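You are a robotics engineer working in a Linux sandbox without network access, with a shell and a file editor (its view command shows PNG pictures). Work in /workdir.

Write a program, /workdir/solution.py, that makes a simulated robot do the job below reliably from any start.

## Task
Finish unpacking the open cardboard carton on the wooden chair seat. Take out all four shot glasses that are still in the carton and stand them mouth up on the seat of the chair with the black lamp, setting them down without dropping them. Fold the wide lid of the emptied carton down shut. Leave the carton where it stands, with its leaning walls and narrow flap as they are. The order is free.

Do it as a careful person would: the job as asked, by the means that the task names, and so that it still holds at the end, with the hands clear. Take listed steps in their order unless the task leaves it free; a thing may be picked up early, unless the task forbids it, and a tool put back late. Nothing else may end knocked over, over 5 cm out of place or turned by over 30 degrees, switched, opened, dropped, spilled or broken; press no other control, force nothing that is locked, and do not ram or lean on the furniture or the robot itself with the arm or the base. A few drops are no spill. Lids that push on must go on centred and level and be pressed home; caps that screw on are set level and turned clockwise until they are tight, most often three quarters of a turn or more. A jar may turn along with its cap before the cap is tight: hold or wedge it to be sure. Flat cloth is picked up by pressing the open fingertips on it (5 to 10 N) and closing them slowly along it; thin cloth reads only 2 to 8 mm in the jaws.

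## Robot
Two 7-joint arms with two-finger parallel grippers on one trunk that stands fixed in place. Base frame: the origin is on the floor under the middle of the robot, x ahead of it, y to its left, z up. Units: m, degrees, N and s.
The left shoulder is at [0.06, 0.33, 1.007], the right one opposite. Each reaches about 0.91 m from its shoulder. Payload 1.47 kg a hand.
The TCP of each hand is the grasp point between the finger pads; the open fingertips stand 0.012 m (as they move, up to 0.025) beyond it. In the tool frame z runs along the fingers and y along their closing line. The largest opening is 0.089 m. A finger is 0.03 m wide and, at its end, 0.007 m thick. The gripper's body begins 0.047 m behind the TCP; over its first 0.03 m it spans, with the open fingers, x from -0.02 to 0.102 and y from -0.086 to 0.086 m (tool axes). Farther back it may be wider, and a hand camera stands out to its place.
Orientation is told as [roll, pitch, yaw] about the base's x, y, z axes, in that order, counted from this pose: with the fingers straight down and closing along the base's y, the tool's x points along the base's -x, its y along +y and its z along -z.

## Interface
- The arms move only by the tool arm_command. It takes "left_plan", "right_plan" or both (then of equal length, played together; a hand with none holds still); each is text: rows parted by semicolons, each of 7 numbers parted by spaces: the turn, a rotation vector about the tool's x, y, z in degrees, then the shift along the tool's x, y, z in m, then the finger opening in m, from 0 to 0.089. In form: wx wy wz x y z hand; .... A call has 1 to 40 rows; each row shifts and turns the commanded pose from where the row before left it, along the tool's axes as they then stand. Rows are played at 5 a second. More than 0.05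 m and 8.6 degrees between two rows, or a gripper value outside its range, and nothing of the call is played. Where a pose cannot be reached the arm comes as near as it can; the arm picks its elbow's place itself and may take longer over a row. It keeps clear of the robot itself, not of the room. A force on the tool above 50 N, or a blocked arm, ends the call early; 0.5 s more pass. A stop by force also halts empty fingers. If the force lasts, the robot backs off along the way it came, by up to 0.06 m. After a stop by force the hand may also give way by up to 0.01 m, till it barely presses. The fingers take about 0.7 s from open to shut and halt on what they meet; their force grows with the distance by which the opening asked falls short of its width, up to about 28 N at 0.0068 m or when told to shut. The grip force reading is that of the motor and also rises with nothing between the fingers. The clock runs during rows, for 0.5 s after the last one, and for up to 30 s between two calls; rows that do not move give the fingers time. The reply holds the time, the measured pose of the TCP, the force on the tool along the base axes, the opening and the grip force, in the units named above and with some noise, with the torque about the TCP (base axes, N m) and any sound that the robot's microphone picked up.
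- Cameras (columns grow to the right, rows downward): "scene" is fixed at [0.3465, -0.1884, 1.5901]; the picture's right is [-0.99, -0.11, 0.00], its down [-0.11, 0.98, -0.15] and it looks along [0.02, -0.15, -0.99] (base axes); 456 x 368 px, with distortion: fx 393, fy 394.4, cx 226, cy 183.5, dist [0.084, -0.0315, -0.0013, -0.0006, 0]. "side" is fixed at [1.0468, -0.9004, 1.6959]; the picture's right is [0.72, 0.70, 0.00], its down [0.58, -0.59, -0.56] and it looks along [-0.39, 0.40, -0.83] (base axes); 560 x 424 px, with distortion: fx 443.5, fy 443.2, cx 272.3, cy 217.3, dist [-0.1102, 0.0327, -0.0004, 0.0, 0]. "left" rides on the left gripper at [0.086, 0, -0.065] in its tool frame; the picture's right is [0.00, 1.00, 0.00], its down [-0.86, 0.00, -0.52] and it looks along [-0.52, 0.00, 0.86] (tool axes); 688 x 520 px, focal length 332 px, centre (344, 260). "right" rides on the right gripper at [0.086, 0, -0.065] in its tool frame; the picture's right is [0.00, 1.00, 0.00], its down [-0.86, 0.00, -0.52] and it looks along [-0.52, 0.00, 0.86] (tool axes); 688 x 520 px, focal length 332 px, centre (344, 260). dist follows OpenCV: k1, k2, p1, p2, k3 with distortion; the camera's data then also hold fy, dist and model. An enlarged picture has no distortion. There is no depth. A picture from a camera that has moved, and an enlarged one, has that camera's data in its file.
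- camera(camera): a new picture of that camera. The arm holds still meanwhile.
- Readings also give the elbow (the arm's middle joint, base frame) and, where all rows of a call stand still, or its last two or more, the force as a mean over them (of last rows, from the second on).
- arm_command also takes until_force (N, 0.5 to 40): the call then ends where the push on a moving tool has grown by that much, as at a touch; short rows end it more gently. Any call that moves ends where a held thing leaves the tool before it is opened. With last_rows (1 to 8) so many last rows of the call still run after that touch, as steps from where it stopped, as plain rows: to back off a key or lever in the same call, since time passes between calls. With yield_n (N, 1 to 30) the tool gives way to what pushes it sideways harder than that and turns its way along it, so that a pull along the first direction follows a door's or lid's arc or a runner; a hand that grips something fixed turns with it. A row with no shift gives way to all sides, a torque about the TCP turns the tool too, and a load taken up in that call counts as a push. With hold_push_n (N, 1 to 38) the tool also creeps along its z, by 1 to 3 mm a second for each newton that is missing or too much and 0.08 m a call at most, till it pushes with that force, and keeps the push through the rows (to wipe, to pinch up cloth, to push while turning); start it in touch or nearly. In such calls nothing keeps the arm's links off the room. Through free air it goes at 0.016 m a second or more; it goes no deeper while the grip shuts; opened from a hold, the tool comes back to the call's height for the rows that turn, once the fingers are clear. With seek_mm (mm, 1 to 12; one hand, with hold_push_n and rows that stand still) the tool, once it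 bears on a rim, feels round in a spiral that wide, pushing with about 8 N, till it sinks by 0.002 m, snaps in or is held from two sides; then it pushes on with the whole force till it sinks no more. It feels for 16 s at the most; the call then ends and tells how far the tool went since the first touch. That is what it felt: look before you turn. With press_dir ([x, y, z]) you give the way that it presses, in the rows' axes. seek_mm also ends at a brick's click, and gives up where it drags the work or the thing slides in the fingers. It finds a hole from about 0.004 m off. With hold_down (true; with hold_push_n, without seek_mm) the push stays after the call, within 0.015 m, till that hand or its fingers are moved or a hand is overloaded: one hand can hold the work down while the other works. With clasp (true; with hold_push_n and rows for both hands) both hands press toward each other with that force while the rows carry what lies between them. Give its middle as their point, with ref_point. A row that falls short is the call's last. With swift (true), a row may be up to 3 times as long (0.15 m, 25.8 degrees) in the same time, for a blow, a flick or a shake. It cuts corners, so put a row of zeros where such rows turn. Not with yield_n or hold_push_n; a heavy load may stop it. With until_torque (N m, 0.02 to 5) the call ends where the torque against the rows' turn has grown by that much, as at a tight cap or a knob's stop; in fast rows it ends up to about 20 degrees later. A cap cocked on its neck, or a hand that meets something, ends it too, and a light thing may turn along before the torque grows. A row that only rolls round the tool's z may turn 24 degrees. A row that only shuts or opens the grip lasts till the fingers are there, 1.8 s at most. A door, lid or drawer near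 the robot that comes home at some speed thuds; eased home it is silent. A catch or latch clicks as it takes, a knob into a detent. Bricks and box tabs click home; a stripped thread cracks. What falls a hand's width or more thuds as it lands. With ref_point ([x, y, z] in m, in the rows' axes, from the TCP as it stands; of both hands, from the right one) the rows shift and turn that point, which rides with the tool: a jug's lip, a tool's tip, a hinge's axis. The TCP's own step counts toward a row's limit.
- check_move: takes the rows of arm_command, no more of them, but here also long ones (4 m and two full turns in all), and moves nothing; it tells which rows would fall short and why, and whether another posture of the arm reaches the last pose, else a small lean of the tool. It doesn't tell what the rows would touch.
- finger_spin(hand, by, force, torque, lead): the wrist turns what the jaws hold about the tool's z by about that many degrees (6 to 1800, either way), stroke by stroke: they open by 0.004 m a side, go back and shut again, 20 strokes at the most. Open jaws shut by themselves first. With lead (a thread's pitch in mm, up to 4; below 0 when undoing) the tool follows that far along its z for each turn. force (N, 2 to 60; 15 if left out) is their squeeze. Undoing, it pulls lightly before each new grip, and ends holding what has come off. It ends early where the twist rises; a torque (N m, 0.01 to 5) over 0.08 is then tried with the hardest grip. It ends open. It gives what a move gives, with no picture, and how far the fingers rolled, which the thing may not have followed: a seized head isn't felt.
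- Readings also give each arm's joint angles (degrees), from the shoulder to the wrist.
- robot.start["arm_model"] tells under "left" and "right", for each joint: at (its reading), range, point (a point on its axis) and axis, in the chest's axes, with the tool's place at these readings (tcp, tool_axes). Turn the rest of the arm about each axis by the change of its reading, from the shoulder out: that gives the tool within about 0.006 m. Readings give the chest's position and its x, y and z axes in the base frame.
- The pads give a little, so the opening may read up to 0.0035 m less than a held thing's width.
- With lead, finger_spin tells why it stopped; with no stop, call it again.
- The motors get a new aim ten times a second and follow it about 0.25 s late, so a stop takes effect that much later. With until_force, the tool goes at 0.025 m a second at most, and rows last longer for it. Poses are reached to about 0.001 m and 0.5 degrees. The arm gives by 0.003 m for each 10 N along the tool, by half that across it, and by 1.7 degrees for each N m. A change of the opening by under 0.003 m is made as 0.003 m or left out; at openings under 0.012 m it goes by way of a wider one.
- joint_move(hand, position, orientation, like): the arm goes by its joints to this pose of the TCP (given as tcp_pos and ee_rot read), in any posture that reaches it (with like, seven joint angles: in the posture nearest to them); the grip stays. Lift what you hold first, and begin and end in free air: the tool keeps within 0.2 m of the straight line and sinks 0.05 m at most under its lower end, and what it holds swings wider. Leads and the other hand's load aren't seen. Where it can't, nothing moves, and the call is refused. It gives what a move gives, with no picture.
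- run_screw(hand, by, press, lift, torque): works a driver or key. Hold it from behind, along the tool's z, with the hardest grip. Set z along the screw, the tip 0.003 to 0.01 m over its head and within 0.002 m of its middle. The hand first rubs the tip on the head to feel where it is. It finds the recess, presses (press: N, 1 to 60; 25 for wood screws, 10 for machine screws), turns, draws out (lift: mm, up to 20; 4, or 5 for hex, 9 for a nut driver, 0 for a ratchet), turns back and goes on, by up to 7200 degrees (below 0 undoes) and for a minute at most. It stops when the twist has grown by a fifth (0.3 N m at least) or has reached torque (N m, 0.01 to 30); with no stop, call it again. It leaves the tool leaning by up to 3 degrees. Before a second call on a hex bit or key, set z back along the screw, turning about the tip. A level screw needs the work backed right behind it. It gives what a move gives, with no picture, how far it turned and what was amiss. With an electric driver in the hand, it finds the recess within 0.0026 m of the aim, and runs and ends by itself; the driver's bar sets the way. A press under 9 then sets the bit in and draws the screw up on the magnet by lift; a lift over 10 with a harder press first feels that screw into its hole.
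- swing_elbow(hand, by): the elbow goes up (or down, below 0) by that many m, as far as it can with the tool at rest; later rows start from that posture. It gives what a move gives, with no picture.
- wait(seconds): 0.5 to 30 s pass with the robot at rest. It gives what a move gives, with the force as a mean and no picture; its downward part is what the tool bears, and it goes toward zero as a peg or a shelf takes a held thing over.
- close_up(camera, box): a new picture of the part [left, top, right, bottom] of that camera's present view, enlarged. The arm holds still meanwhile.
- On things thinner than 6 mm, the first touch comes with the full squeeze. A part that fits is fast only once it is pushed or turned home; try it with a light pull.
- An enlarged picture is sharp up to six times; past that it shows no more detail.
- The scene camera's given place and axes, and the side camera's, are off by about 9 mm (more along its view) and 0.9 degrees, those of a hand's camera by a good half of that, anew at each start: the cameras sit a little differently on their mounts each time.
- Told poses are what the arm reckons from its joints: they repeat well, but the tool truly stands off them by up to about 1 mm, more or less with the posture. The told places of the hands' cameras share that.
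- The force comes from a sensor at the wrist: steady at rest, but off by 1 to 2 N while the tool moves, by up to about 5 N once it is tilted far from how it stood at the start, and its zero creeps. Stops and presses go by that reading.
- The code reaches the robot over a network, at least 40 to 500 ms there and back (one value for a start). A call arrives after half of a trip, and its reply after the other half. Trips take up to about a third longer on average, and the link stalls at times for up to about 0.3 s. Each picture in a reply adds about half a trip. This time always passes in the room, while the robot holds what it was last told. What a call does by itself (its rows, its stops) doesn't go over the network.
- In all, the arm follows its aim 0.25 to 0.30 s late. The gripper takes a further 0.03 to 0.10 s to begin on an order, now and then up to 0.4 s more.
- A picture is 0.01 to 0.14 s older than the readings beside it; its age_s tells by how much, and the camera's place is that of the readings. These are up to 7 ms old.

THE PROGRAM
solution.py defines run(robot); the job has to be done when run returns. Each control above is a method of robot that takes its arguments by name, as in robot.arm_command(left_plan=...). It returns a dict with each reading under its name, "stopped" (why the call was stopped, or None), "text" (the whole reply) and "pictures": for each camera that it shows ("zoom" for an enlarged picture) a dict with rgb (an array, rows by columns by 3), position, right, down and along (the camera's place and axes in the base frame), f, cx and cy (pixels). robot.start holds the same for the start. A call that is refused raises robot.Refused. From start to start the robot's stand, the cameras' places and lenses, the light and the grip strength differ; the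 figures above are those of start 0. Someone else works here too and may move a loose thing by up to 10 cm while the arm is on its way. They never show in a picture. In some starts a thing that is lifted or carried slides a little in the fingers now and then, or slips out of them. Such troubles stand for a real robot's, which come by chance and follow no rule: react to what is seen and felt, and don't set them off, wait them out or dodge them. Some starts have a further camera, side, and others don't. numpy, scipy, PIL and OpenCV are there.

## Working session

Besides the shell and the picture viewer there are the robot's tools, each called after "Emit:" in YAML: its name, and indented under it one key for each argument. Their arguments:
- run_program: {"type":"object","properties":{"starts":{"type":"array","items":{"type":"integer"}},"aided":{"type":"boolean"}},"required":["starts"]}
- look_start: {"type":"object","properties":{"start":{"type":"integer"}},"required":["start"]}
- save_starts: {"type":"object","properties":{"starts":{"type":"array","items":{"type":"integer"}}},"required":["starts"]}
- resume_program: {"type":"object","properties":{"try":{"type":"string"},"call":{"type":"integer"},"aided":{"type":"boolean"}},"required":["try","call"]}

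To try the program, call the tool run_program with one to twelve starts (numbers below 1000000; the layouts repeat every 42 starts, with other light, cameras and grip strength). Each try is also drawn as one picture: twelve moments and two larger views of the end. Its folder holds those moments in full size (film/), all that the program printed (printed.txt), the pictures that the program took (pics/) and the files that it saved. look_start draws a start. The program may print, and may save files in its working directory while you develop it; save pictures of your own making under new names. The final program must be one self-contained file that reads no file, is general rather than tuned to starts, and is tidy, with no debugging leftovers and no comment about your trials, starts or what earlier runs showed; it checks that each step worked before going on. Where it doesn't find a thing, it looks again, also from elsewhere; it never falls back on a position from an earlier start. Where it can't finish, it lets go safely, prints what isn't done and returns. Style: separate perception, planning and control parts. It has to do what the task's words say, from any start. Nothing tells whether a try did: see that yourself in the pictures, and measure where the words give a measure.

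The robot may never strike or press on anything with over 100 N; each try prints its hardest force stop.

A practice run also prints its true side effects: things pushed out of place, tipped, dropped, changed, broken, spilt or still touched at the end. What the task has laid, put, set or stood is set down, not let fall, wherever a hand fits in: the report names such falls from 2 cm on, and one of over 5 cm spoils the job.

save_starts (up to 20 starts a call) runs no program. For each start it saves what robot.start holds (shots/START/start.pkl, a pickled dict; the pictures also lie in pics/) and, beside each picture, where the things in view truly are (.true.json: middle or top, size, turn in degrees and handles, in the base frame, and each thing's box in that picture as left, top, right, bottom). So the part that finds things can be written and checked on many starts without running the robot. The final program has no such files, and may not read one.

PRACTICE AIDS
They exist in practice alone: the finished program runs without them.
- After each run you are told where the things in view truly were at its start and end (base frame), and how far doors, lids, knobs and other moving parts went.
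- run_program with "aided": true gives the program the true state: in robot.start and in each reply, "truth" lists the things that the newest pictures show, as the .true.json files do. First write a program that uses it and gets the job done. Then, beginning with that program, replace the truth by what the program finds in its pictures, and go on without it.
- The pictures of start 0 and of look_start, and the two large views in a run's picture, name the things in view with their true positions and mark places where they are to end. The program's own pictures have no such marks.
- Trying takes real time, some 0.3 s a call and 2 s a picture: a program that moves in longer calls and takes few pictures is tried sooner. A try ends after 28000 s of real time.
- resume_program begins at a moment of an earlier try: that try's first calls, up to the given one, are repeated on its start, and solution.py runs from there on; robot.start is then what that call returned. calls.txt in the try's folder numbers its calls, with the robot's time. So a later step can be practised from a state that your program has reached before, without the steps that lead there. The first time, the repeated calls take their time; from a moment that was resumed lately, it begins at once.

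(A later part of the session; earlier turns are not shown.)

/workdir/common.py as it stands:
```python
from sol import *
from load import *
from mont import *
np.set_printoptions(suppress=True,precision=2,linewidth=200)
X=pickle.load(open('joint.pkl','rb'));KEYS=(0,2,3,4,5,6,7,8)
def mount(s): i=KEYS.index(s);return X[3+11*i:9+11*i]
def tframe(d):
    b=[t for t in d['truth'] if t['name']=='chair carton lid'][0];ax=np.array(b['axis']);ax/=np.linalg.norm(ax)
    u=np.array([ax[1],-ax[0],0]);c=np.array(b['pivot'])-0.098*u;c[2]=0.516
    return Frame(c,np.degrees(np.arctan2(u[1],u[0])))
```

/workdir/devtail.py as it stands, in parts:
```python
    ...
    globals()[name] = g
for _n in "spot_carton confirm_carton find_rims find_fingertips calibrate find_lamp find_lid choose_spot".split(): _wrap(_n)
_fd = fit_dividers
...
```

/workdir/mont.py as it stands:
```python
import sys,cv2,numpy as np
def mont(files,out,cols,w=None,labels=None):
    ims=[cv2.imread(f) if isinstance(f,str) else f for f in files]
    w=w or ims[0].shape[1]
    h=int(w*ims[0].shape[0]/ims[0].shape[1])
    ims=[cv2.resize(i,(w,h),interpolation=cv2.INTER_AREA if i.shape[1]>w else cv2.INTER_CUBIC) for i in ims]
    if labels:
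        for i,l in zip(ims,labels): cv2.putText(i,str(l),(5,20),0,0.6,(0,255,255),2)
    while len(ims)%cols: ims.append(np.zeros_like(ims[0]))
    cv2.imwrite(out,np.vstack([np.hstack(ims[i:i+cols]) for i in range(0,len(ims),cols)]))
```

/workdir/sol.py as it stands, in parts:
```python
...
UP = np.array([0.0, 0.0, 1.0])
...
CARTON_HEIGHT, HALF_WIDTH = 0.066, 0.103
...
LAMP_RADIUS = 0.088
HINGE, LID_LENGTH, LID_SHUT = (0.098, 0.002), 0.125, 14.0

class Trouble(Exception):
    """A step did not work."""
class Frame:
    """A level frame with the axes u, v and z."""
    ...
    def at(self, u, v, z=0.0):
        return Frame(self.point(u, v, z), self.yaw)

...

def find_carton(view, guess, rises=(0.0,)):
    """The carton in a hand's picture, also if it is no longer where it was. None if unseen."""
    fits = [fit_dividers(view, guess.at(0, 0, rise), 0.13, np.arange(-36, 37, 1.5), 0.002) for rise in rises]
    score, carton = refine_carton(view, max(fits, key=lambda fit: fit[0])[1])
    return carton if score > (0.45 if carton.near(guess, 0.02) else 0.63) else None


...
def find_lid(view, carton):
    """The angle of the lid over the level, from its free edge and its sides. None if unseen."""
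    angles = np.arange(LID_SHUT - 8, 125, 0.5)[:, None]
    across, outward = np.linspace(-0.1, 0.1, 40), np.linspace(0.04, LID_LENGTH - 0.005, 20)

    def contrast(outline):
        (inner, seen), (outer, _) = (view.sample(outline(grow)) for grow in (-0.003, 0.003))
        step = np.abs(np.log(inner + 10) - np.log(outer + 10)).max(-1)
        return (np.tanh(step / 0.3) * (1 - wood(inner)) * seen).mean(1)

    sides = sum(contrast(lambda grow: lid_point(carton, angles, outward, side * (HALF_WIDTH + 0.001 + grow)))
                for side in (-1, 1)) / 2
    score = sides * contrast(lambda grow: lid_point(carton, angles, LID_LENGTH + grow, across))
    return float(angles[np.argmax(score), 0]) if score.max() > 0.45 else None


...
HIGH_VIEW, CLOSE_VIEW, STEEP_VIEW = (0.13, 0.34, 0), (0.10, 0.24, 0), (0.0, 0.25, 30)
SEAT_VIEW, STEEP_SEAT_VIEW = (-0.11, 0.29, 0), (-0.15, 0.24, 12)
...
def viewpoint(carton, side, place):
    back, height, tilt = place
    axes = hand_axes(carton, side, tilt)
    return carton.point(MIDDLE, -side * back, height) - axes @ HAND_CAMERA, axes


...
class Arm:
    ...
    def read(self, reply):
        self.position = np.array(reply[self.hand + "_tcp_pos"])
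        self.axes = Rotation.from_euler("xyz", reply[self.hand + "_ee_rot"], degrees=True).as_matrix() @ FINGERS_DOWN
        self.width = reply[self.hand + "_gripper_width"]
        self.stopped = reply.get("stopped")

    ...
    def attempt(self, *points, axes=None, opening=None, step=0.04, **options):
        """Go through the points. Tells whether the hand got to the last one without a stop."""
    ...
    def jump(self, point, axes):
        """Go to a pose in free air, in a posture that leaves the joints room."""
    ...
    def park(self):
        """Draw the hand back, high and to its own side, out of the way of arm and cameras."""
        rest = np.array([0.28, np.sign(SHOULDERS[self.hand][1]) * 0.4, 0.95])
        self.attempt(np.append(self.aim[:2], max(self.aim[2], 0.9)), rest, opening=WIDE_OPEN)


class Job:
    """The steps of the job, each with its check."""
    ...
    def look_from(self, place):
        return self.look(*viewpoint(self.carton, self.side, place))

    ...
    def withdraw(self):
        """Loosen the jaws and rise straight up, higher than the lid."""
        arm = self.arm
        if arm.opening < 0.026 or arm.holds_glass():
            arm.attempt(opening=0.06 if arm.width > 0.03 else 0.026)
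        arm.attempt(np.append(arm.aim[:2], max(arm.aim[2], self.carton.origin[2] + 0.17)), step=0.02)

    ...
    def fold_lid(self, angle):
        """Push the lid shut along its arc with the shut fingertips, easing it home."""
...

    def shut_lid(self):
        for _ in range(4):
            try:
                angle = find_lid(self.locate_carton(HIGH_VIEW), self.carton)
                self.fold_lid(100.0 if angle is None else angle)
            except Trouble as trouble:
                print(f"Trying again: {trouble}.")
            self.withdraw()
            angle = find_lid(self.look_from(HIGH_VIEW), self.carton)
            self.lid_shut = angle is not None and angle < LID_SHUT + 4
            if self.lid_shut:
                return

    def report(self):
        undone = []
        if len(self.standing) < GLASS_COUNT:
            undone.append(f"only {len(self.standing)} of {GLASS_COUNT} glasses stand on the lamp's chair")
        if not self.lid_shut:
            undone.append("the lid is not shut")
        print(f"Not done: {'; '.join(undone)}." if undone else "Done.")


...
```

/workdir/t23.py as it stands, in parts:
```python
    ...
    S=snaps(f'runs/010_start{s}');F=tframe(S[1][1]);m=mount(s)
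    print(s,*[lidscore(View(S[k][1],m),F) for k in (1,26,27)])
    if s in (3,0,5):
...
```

View /workdir/view/a.png

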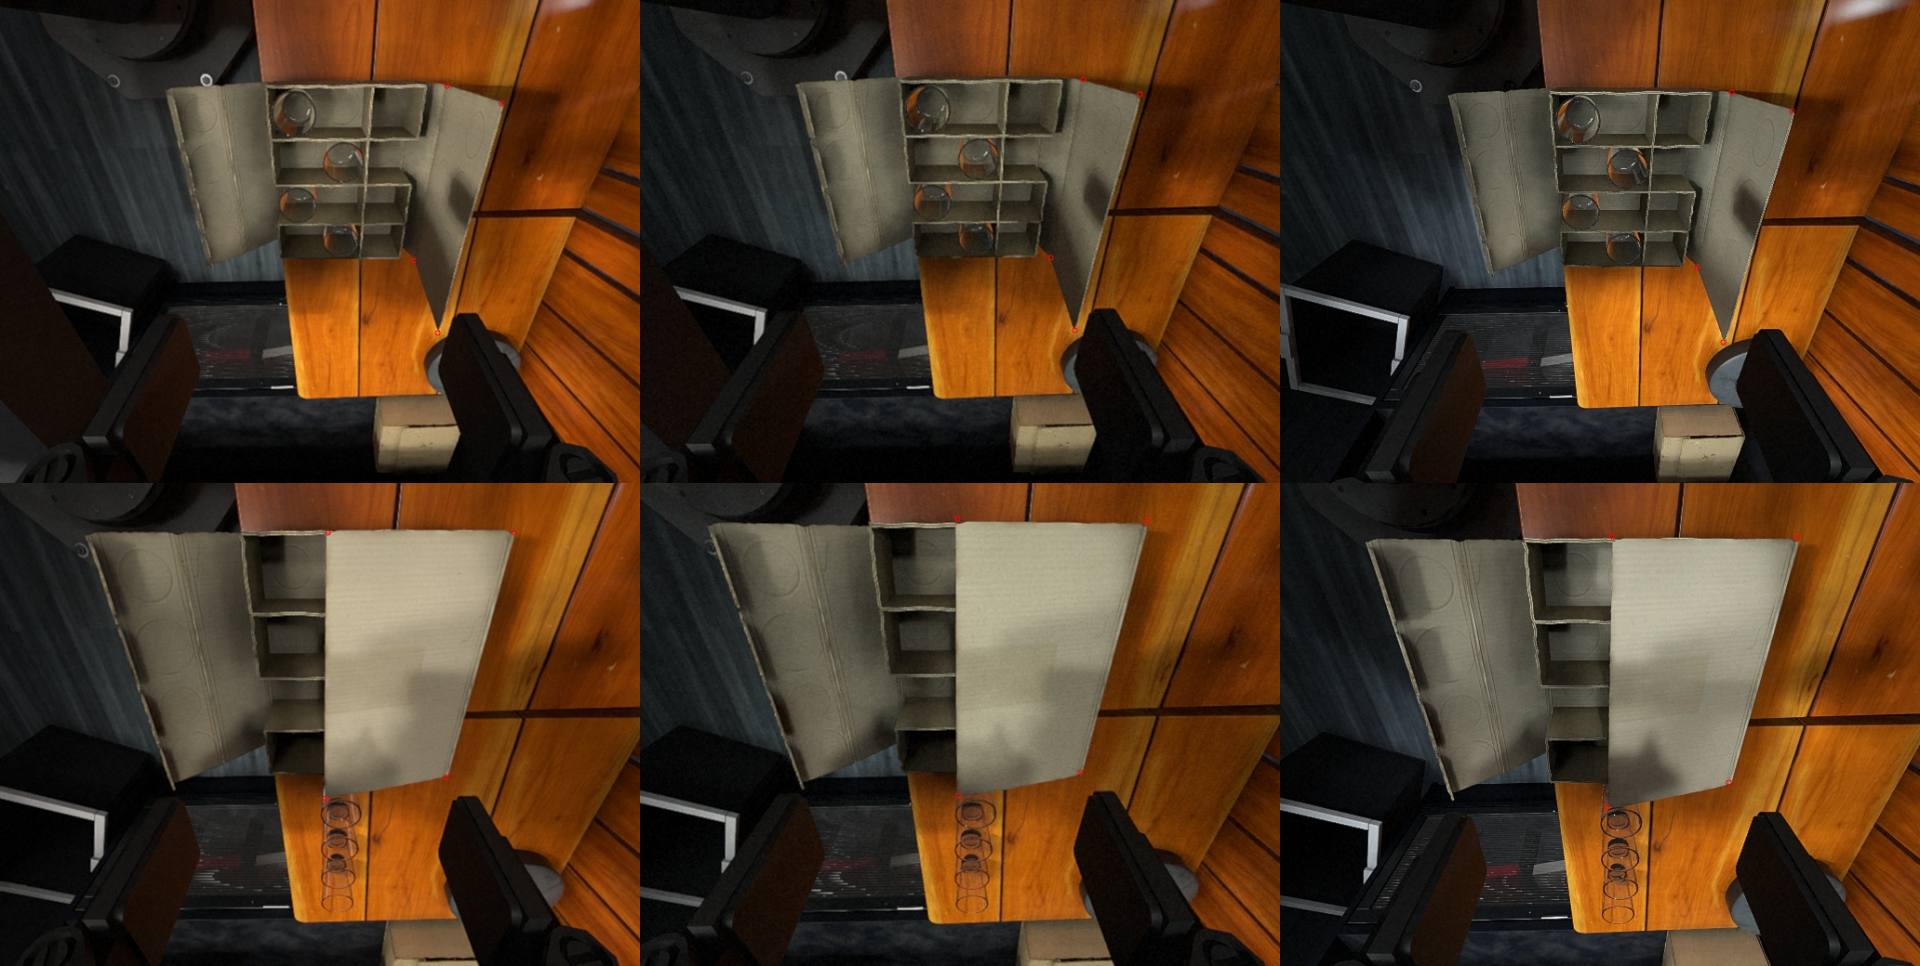

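```bash
cd /workdir && python - <<'E'
s=open('sol.py').read()
s=s.replace("side * (HALF_WIDTH + 0.001 + grow)))","side * (HALF_WIDTH - 0.001 + 2 * grow)))")
a=s.index('    def shut_lid(');b=s.index('    def report(')
new='''    def lid_angle(self):
        """How far the lid stands open, also if the carton is no longer where it was."""
        for place in (HIGH_VIEW, STEEP_VIEW, HIGH_VIEW):
            view = self.look_from(place)
            angle = find_lid(view, self.carton)
            if angle is None or angle > LID_SHUT + LID_PLAY:
                self.carton = find_carton(view, self.carton) or self.carton
                angle = find_lid(view, self.carton)
            if angle is not None:
                return angle
        raise Trouble("the lid is not in sight")

    def shut_lid(self):
        for _ in range(5):
            angle = self.lid_angle()
            self.lid_shut = angle <= LID_SHUT + LID_PLAY
            if self.lid_shut:
                return
            try:
                self.fold_lid(angle)
            except Trouble as trouble:
                print(f"Trying again: {trouble}.")
            self.withdraw()

'''
s=s[:a]+new+s[b:]
s=s.replace("HINGE, LID_LENGTH, LID_SHUT = (0.098, 0.002), 0.125, 14.0","HINGE, LID_LENGTH = (0.098, 0.002), 0.125\nLID_SHUT, LID_PLAY = 14.0, 4.0                  # the shut lid slopes, as its wall leans")
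open('sol.py','w').write(s)
t=open('t23.py').read().replace("side * (HALF_WIDTH + 0.001 + grow)","side * (HALF_WIDTH - 0.001 + 2 * grow)").replace("(1,26,27)","(1,4,27)")
open('t23.py','w').write(t)
t=open('devtail.py').read().replace("confirm_carton","find_carton");open('devtail.py','w').write(t)
E
python t23.py | sed 's/np.float64//g;s/, dtype=float32//g'; cat sol.py devtail.py > solution.py && python -c "import solution"
```

```text
0 ((86.5), array([0.65, 0.55, 1.  , 0.85, 0.27])) ((6.0), array([0.33, 0.84, 0.99, 0.36, 0.04])) ((13.0), array([0.99, 0.99, 1.  , 1.  , 0.1 ]))
2 ((86.5), array([0.82, 0.94, 1.  , 0.84, 0.31])) ((6.5), array([0.3 , 0.9 , 1.  , 0.32, 0.04])) ((13.5), array([0.95, 0.98, 1.  , 0.96, 0.17]))
3 ((86.5), array([0.7 , 0.64, 1.  , 0.85, 0.28])) ((7.0), array([0.3 , 0.85, 0.77, 0.37, 0.02])) ((15.5), array([0.99, 1.  , 1.  , 1.  , 0.66]))
4 ((86.0), array([0.66, 0.64, 1.  , 0.8 , 0.3 ])) ((6.0), array([0.24, 0.83, 1.  , 0.26, 0.05])) ((14.0), array([0.98, 0.99, 1.  , 0.98, 0.08]))
5 ((87.0), array([0.94, 0.99, 1.  , 0.94, 0.31])) ((7.0), array([0.32, 0.84, 0.91, 0.36, 0.04])) ((16.5), array([0.93, 0.97, 1.  , 0.95, 0.42]))
6 ((86.5), array([0.7 , 0.66, 1.  , 0.85, 0.33])) ((6.5), array([0.34, 0.9 , 0.77, 0.4 , 0.04])) ((15.5), array([0.99, 1.  , 1.  , 0.99, 0.45]))
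7 ((87.0), array([0.77, 0.77, 1.  , 0.87, 0.31])) ((7.0), array([0.24, 0.9 , 0.65, 0.31, 0.02])) ((15.0), array([0.97, 0.98, 1.  , 0.98, 0.28]))
8 ((87.0), array([0.66, 0.59, 1.  , 0.82, 0.28])) ((6.5), array([0.31, 0.76, 1.  , 0.35, 0.04])) ((14.0), array([0.96, 0.99, 1.  , 0.96, 0.11]))
```

Emit:
run_program:
  starts: [10,11,12]

```text
start 10: the program ran to its end; ended at 190 s after 115 calls; force stops 0; side effects: none; picture: runs/012_start10/film.png
truly, at the start (base frame, m): shot glass middle [0.377, 0.031, 0.484], turned 138.0 degrees; right chair seat top [0.774, -0.124, 0.45], turned -45.0 degrees; shot glass middle [0.522, -0.044, 0.484], turned -87.0 degrees; shot glass middle [0.451, 0.031, 0.484], turned 147.0 degrees; shot glass middle [0.448, -0.044, 0.484], turned 139.0 degrees; chair carton lid middle [0.536, 0.077, 0.581], turned to 72.0 degrees (shut 0.0, open 100.0); chair carton slotted tuck middle [0.349, -0.103, 0.537], turned to 0.0 degrees (shut 0.0, open 80.0); chair carton top flap middle [0.361, -0.092, 0.514], turned to 100.0 degrees (shut 0.0, open 100.0); chair carton front wall middle [0.393, -0.06, 0.475], turned to 45.0 degrees (shut 0.0, open 90.0); left wooden chair middle [0.496, 0.25, 0.467], turned -45.0 degrees; chair carton back wall middle [0.534, 0.074, 0.485], turned to 14.0 degrees (shut 0.0, open 90.0); chair carton middle [0.469, 0.012, 0.483], turned -46.0 degrees
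truly, at the end (base frame, m): shot glass middle [0.573, -0.124, 0.482], turned 138.0 degrees; right chair seat top [0.774, -0.124, 0.45], turned -45.0 degrees; shot glass middle [0.713, -0.256, 0.482], turned -86.0 degrees; shot glass middle [0.615, -0.166, 0.482], turned 145.0 degrees; shot glass middle [0.661, -0.207, 0.482], turned 139.0 degrees; chair carton lid middle [0.493, 0.035, 0.531], turned to -0.0 degrees (shut 0.0, open 100.0); chair carton slotted tuck middle [0.348, -0.103, 0.536], turned to 0.0 degrees (shut 0.0, open 80.0); chair carton top flap middle [0.36, -0.092, 0.513], turned to 100.4 degrees (shut 0.0, open 100.0); chair carton middle [0.469, 0.012, 0.483], turned -46.0 degrees; chair carton front wall middle [0.393, -0.061, 0.475], turned to 45.7 degrees (shut 0.0, open 90.0); chair carton back wall middle [0.532, 0.073, 0.485], turned to 10.9 degrees (shut 0.0, open 90.0); left wooden chair middle [0.496, 0.25, 0.467], turned -45.0 degrees
truly, parts that move: chair carton lid turns from 0 (shut) to 100 (open) degrees: 72 at the start, -0 to 72 on the way, -0 at the end; chair carton slotted tuck turns from 0 (shut) to 80 (open) degrees: 0 at the start, 0 to 0 on the way, 0 at the end; chair carton top flap turns from 0 (shut) to 100 (open) degrees: 100 at the start, 100 to 100.4 on the way, 100.4 at the end; chair carton front wall turns from 0 (shut) to 90 (open) degrees: 45 at the start, 45 to 45.7 on the way, 45.7 at the end; chair carton back wall turns from 0 (shut) to 90 (open) degrees: 14 at the start, 10.9 to 14.1 on the way, 10.9 at the end; lamp head turns from -20 (shut) to 70 (open) degrees: -0.1 at the start, -0.1 to -0.1 on the way, -0.1 at the end; lamp button slides from 0 (shut) to 2 (open) mm: -0 at the start, -0 to -0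 on the way, -0 at the end; shelf carton front wall turns from 0 (shut) to 90 (open) degrees: -0 at the start, -0 to -0 on the way, -0 at the end
Done.

start 11: the program ran to its end; ended at 36 s after 21 calls; force stops 0; side effects: none; picture: runs/012_start11/film.png
truly, at the start (base frame, m): shot glass middle [0.342, 0.067, 0.484], turned 138.0 degrees; right chair seat top [0.739, -0.088, 0.45], turned -45.0 degrees; shot glass middle [0.487, -0.008, 0.484], turned -87.0 degrees; shot glass middle [0.416, 0.066, 0.484], turned 147.0 degrees; shot glass middle [0.413, -0.008, 0.484], turned 139.0 degrees; chair carton lid middle [0.501, 0.112, 0.581], turned to 72.0 degrees (shut 0.0, open 100.0); chair carton slotted tuck middle [0.314, -0.067, 0.537], turned to 0.0 degrees (shut 0.0, open 80.0); chair carton top flap middle [0.325, -0.056, 0.514], turned to 100.0 degrees (shut 0.0, open 100.0); chair carton back wall middle [0.498, 0.11, 0.485], turned to 14.0 degrees (shut 0.0, open 90.0); chair carton front wall middle [0.358, -0.025, 0.475], turned to 45.0 degrees (shut 0.0, open 90.0); left wooden chair middle [0.461, 0.286, 0.467], turned -45.0 degrees; chair carton middle [0.433, 0.048, 0.483], turned -46.0 degrees
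truly, at the end (base frame, m): shot glass middle [0.342, 0.067, 0.484], turned 138.0 degrees; right chair seat top [0.739, -0.088, 0.45], turned -45.0 degrees; shot glass middle [0.487, -0.008, 0.484], turned -87.0 degrees; shot glass middle [0.416, 0.066, 0.484], turned 147.0 degrees; shot glass middle [0.413, -0.008, 0.484], turned 139.0 degrees; chair carton lid middle [0.501, 0.112, 0.581], turned to 72.0 degrees (shut 0.0, open 100.0); chair carton slotted tuck middle [0.314, -0.067, 0.537], turned to 0.0 degrees (shut 0.0, open 80.0); chair carton top flap middle [0.325, -0.056, 0.514], turned to 100.0 degrees (shut 0.0, open 100.0); chair carton middle [0.433, 0.048, 0.483], turned -46.0 degrees; chair carton front wall middle [0.358, -0.025, 0.475], turned to 45.0 degrees (shut 0.0, open 90.0); chair carton back wall middle [0.498, 0.11, 0.485], turned to 14.0 degrees (shut 0.0, open 90.0); left wooden chair middle [0.461, 0.286, 0.467], turned -45.0 degrees
truly, parts that move: chair carton lid turns from 0 (shut) to 100 (open) degrees: 72 at the start, 72 to 72 on the way, 72 at the end; chair carton slotted tuck turns from 0 (shut) to 80 (open) degrees: 0 at the start, 0 to 0 on the way, 0 at the end; chair carton top flap turns from 0 (shut) to 100 (open) degrees: 100 at the start, 100 to 100 on the way, 100 at the end; chair carton back wall turns from 0 (shut) to 90 (open) degrees: 14 at the start, 14 to 14 on the way, 14 at the end; chair carton front wall turns from 0 (shut) to 90 (open) degrees: 45 at the start, 45 to 45 on the way, 45 at the end; lamp head turns from -20 (shut) to 70 (open) degrees: -0.1 at the start, -0.1 to -0.1 on the way, -0.1 at the end; lamp button slides from 0 (shut) to 2 (open) mm: -0 at the start, -0 to -0 on the way, -0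 at the end
Giving up: the carton is not in sight.
Not done: only 0 of 4 glasses stand on the lamp's chair; the lid is not shut.

start 12: the program ran to its end; ended at 241 s after 115 calls; force stops 0; side effects: none; picture: runs/012_start12/film.png
truly, at the start (base frame, m): shot glass middle [0.339, -0.195, 0.484], turned 93.0 degrees; right chair seat top [0.51, -0.585, 0.45], turned -90.0 degrees; shot glass middle [0.389, -0.35, 0.484], turned -132.0 degrees; shot glass middle [0.391, -0.247, 0.484], turned 102.0 degrees; shot glass middle [0.336, -0.298, 0.484], turned 94.0 degrees; chair carton lid middle [0.484, -0.275, 0.581], turned to 72.0 degrees (shut 0.0, open 100.0); lamp head middle [0.579, -0.719, 0.862], turned to -0.1 degrees (shut -20.0, open 70.0); lamp button middle [0.651, -0.719, 0.869], slid to -0.0 (shut 0.0, open 0.002); chair carton slotted tuck middle [0.224, -0.27, 0.537], turned to 0.0 degrees (shut 0.0, open 80.0); chair carton top flap middle [0.24, -0.27, 0.514], turned to 100.0 degrees (shut 0.0, open 100.0); chair carton back wall middle [0.48, -0.275, 0.485], turned to 14.0 degrees (shut 0.0, open 90.0); chair carton middle [0.39, -0.273, 0.483], turned -91.0 degrees; chair carton front wall middle [0.285, -0.271, 0.475], turned to 45.0 degrees (shut 0.0, open 90.0); left wooden chair middle [0.578, -0.124, 0.467], turned -90.0 degrees; right wooden chair middle [0.58, -0.576, 0.467], turned -90.0 degrees
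truly, at the end (base frame, m): shot glass middle [0.369, -0.442, 0.482], turned 94.0 degrees; right chair seat top [0.51, -0.585, 0.45], turned -90.0 degrees; shot glass middle [0.369, -0.623, 0.482], turned -126.0 degrees; shot glass middle [0.37, -0.503, 0.482], turned 105.0 degrees; shot glass middle [0.367, -0.564, 0.482], turned 93.0 degrees; chair carton lid middle [0.424, -0.274, 0.531], turned to -0.0 degrees (shut 0.0, open 100.0); chair carton slotted tuck middle [0.223, -0.269, 0.536], turned to 0.0 degrees (shut 0.0, open 80.0); chair carton top flap middle [0.239, -0.27, 0.513], turned to 100.5 degrees (shut 0.0, open 100.0); chair carton middle [0.39, -0.273, 0.483], turned -91.0 degrees; chair carton front wall middle [0.285, -0.271, 0.475], turned to 45.8 degrees (shut 0.0, open 90.0); chair carton back wall middle [0.478, -0.275, 0.485], turned to 11.7 degrees (shut 0.0, open 90.0); left wooden chair middle [0.578, -0.124, 0.467], turned -90.0 degrees
truly, parts that move: chair carton lid turns from 0 (shut) to 100 (open) degrees: 72 at the start, -0 to 72 on the way, -0 at the end; lamp head turns from -20 (shut) to 70 (open) degrees: -0.1 at the start, -0.1 to -0.1 on the way, -0.1 at the end; lamp button slides from 0 (shut) to 2 (open) mm: -0 at the start, -0 to -0 on the way, -0 at the end; chair carton slotted tuck turns from 0 (shut) to 80 (open) degrees: 0 at the start, 0 to 0 on the way, 0 at the end; chair carton top flap turns from 0 (shut) to 100 (open) degrees: 100 at the start, 100 to 100.5 on the way, 100.5 at the end; chair carton back wall turns from 0 (shut) to 90 (open) degrees: 14 at the start, 11.7 to 14.1 on the way, 11.7 at the end; chair carton front wall turns from 0 (shut) to 90 (open) degrees: 45 at the start, 45 to 45.8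 on the way, 45.8 at the end; shelf carton front wall turns from 0 (shut) to 90 (open) degrees: -0 at the start, -0 to -0 on the way, -0 at the end
Done.
```

```bash
cd /workdir && cut -c1-230 runs/012_start11/log.txt; python - <<'E'
from mont import *
import pickle,glob
fs=sorted(glob.glob('runs/012_start11/c*.pkl'))
mont([pickle.load(open(f,'rb'))['rgb'][...,::-1].copy() for f in fs],'view/a.png',3,w=600,labels=[f[-8:] for f in fs])
E
```

```text
== survey []
     spot_carton [1.459, F([0.4345 0.0538 0.516 ],44.0)]
     find_lamp [ 0.9024 -0.0498  0.465 ]
== take_stand [F([0.4345 0.0538 0.516 ],44.0), [ 0.9024 -0.0498  0.465 ]]
  #1 arm_c l 8.2 [0.281, 0.4003, 0.9505] [0.0, 0.1, -0.1] F [0.2, 0.1, 0.1] w 0.0888 0.0 []
  #2 joint r 10.2 [0.3844, 0.0672, 0.7904] [0.0, -0.3, -45.8] F [0.2, 0.1, 0.5] w 0.0888 0.1 []
  #3 arm_c r 10.9 [0.3847, 0.0671, 0.7919] [0.1, 0.3, -46.3] F [0.3, -0.2, 0.0] w 0.0888 0.1 []
  #4 camera right
      dividers [0.773, F([0.4302 0.0499 0.516 ],44.0)]
     find_carton F([0.4302 0.0499 0.516 ],44.0)
  #5 arm_c r 17.4 [0.4385, 0.0036, 0.6682] [0.1, 30.1, -45.9] F [0.1, 1.2, 0.4] w 0.0888 0.1 []
  #6 camera right
  #7 arm_c r 19.6 [0.4013, 0.0396, 0.6907] [0.1, 0.2, -46.2] F [-0.1, 0.0, 0.1] w 0.0888 0.0 []
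  #8 camera right
  #9 arm_c r 20.9 [0.3802, 0.0611, 0.7911] [0.1, 0.1, -46.3] F [0.0, 0.3, 0.3] w 0.0888 0.0 []
  #10 camera right
  #11 arm_c r 22.9 [0.5474, -0.1095, 0.7407] [0.0, 0.3, -46.0] F [-0.3, 0.4, 0.3] w 0.0888 0.0 []
  #12 camera right
     find_fingertips [[162.125 329.   ]
 [501.625 331.5  ]]
     find_rims [[0.4128 0.0648 0.516 ], [0.3375 0.0655 0.516 ], [ 0.4095 -0.0111  0.516 ], [ 0.4854 -0.0119  0.516 ]]
     find_rims [[0.3375 0.0684 0.516 ], [ 0.4088 -0.0082  0.516 ], [ 0.4838 -0.0084  0.516 ], [0.4125 0.0679 0.516 ]]
     find_rims [[ 0.484  -0.0073  0.516 ], [ 0.4083 -0.0068  0.516 ], [0.4117 0.068  0.516 ], [0.3371 0.0689 0.516 ]]
     calibrate [[ 0.0036  0.0016  0.0059 -0.0046 -0.0029 -0.0071], 0.512]
== unpack []
== take_stock []
== count_standing [[-0.110, 0.290, 0]]
  #13 arm_c r 28.0 [0.5466, -0.1103, 0.7368] [0.0, 0.1, -46.1] F [0.2, 0.0, 0.1] w 0.0888 0.0 []
  #14 camera right
     find_lamp [ 0.9173 -0.0459  0.461 ]
     find_rims []
== count_packed [[0.100, 0.240, 0]]
== locate_carton [[0.100, 0.240, 0]]
  #15 arm_c r 30.4 [0.4016, 0.04, 0.6871] [0.0, 0.0, -46.2] F [0.2, 0.0, 0.2] w 0.0888 0.1 []
  #16 camera right
      dividers [0.683, F([0.3986 0.0844 0.512 ],44.5)]
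     find_carton F([0.3986 0.0844 0.512 ],44.5)
  #17 arm_c r 32.8 [0.3483, 0.0969, 0.7876] [-0.1, 0.1, -45.3] F [-0.1, 0.3, 0.4] w 0.0888 0.1 []
  #18 camera right
      dividers [0.611, F([0.4364 0.0469 0.512 ],44.0)]
     find_carton None
  #19 arm_c r 34.7 [0.369, 0.0751, 0.6873] [-0.1, 0.1, -45.2] F [0.3, 0.3, 0.7] w 0.0888 0.0 []
  #20 camera right
      dividers [0.582, F([0.436  0.0464 0.512 ],44.0)]
     find_carton None
== withdraw []
  #21 arm_c r 36.2 [0.3688, 0.0746, 0.6869] [-0.1, 0.1, -45.2] F [-0.2, 0.1, -0.1] w 0.0888 0.1 []
== report []
```

View /workdir/view/a.png

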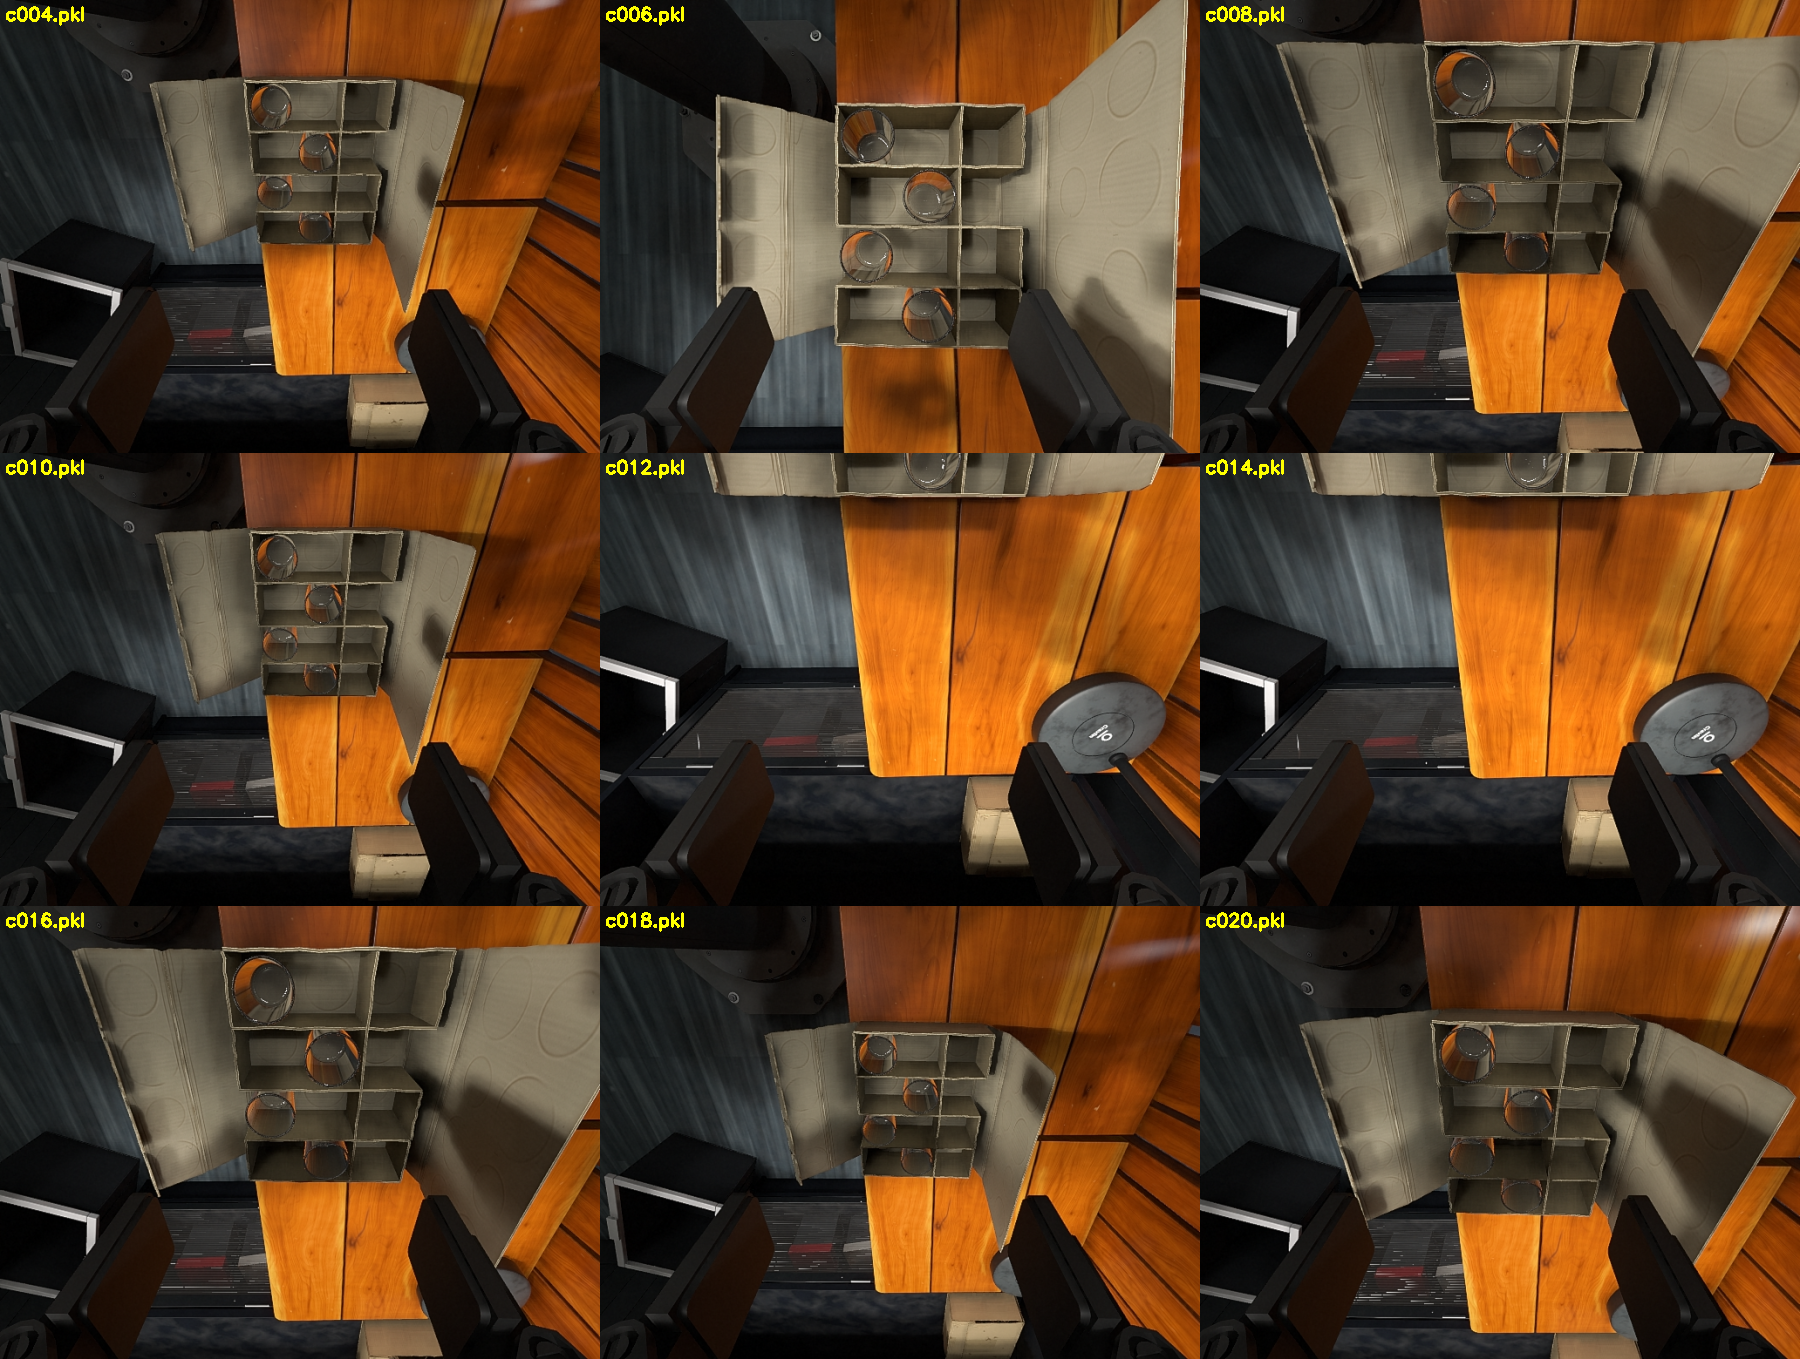

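```bash
cd /workdir && cat > collect_tail.py <<'E'

import pickle
def run(robot):
    job=Job(robot)
    r=robot.camera(camera='scene')
    b=[t for t in r['truth']+robot.start['truth'] if t['name']=='chair carton lid'][0];ax=np.array(b['axis']);ax/=np.linalg.norm(ax)
    u=np.array([ax[1],-ax[0],0]);c=np.array(b['pivot'])-0.098*u;c[2]=0.516
    C=Frame(c,np.degrees(np.arctan2(u[1],u[0])))
    job.arms['left'].park();a=job.arms['right']
    a.jump(*viewpoint(C,-1,HIGH_VIEW))
    for n,(name,du,place) in enumerate((('high',0,HIGH_VIEW),('steep',0,STEEP_VIEW),('front',-0.11,(0,0.23,30)),('back',0.07,(0,0.29,30)),('far',0,(-0.09,0.25,30)),('behind',0,(0.08,0.25,30)),('close',0,CLOSE_VIEW),('near',0,(0.06,0.145,0)),('near4',0,(0.164,0.145,0)),('seat',0,SEAT_VIEW))):
        p,R=viewpoint(C.at(du,0),-1,place)
        if name=='seat': a.attempt(a.aim+0.1*UP)
        ok=a.attempt(p,axes=R)
        r=robot.camera(camera='right')
        pickle.dump(dict(r['pictures']['right'],truth=r['truth'],ok=ok,C=(C.origin,C.yaw)),open('s%02d_%s.pkl'%(n,name),'wb'))
E
cat sol.py collect_tail.py > solution.py
```

```text
(no output)
```

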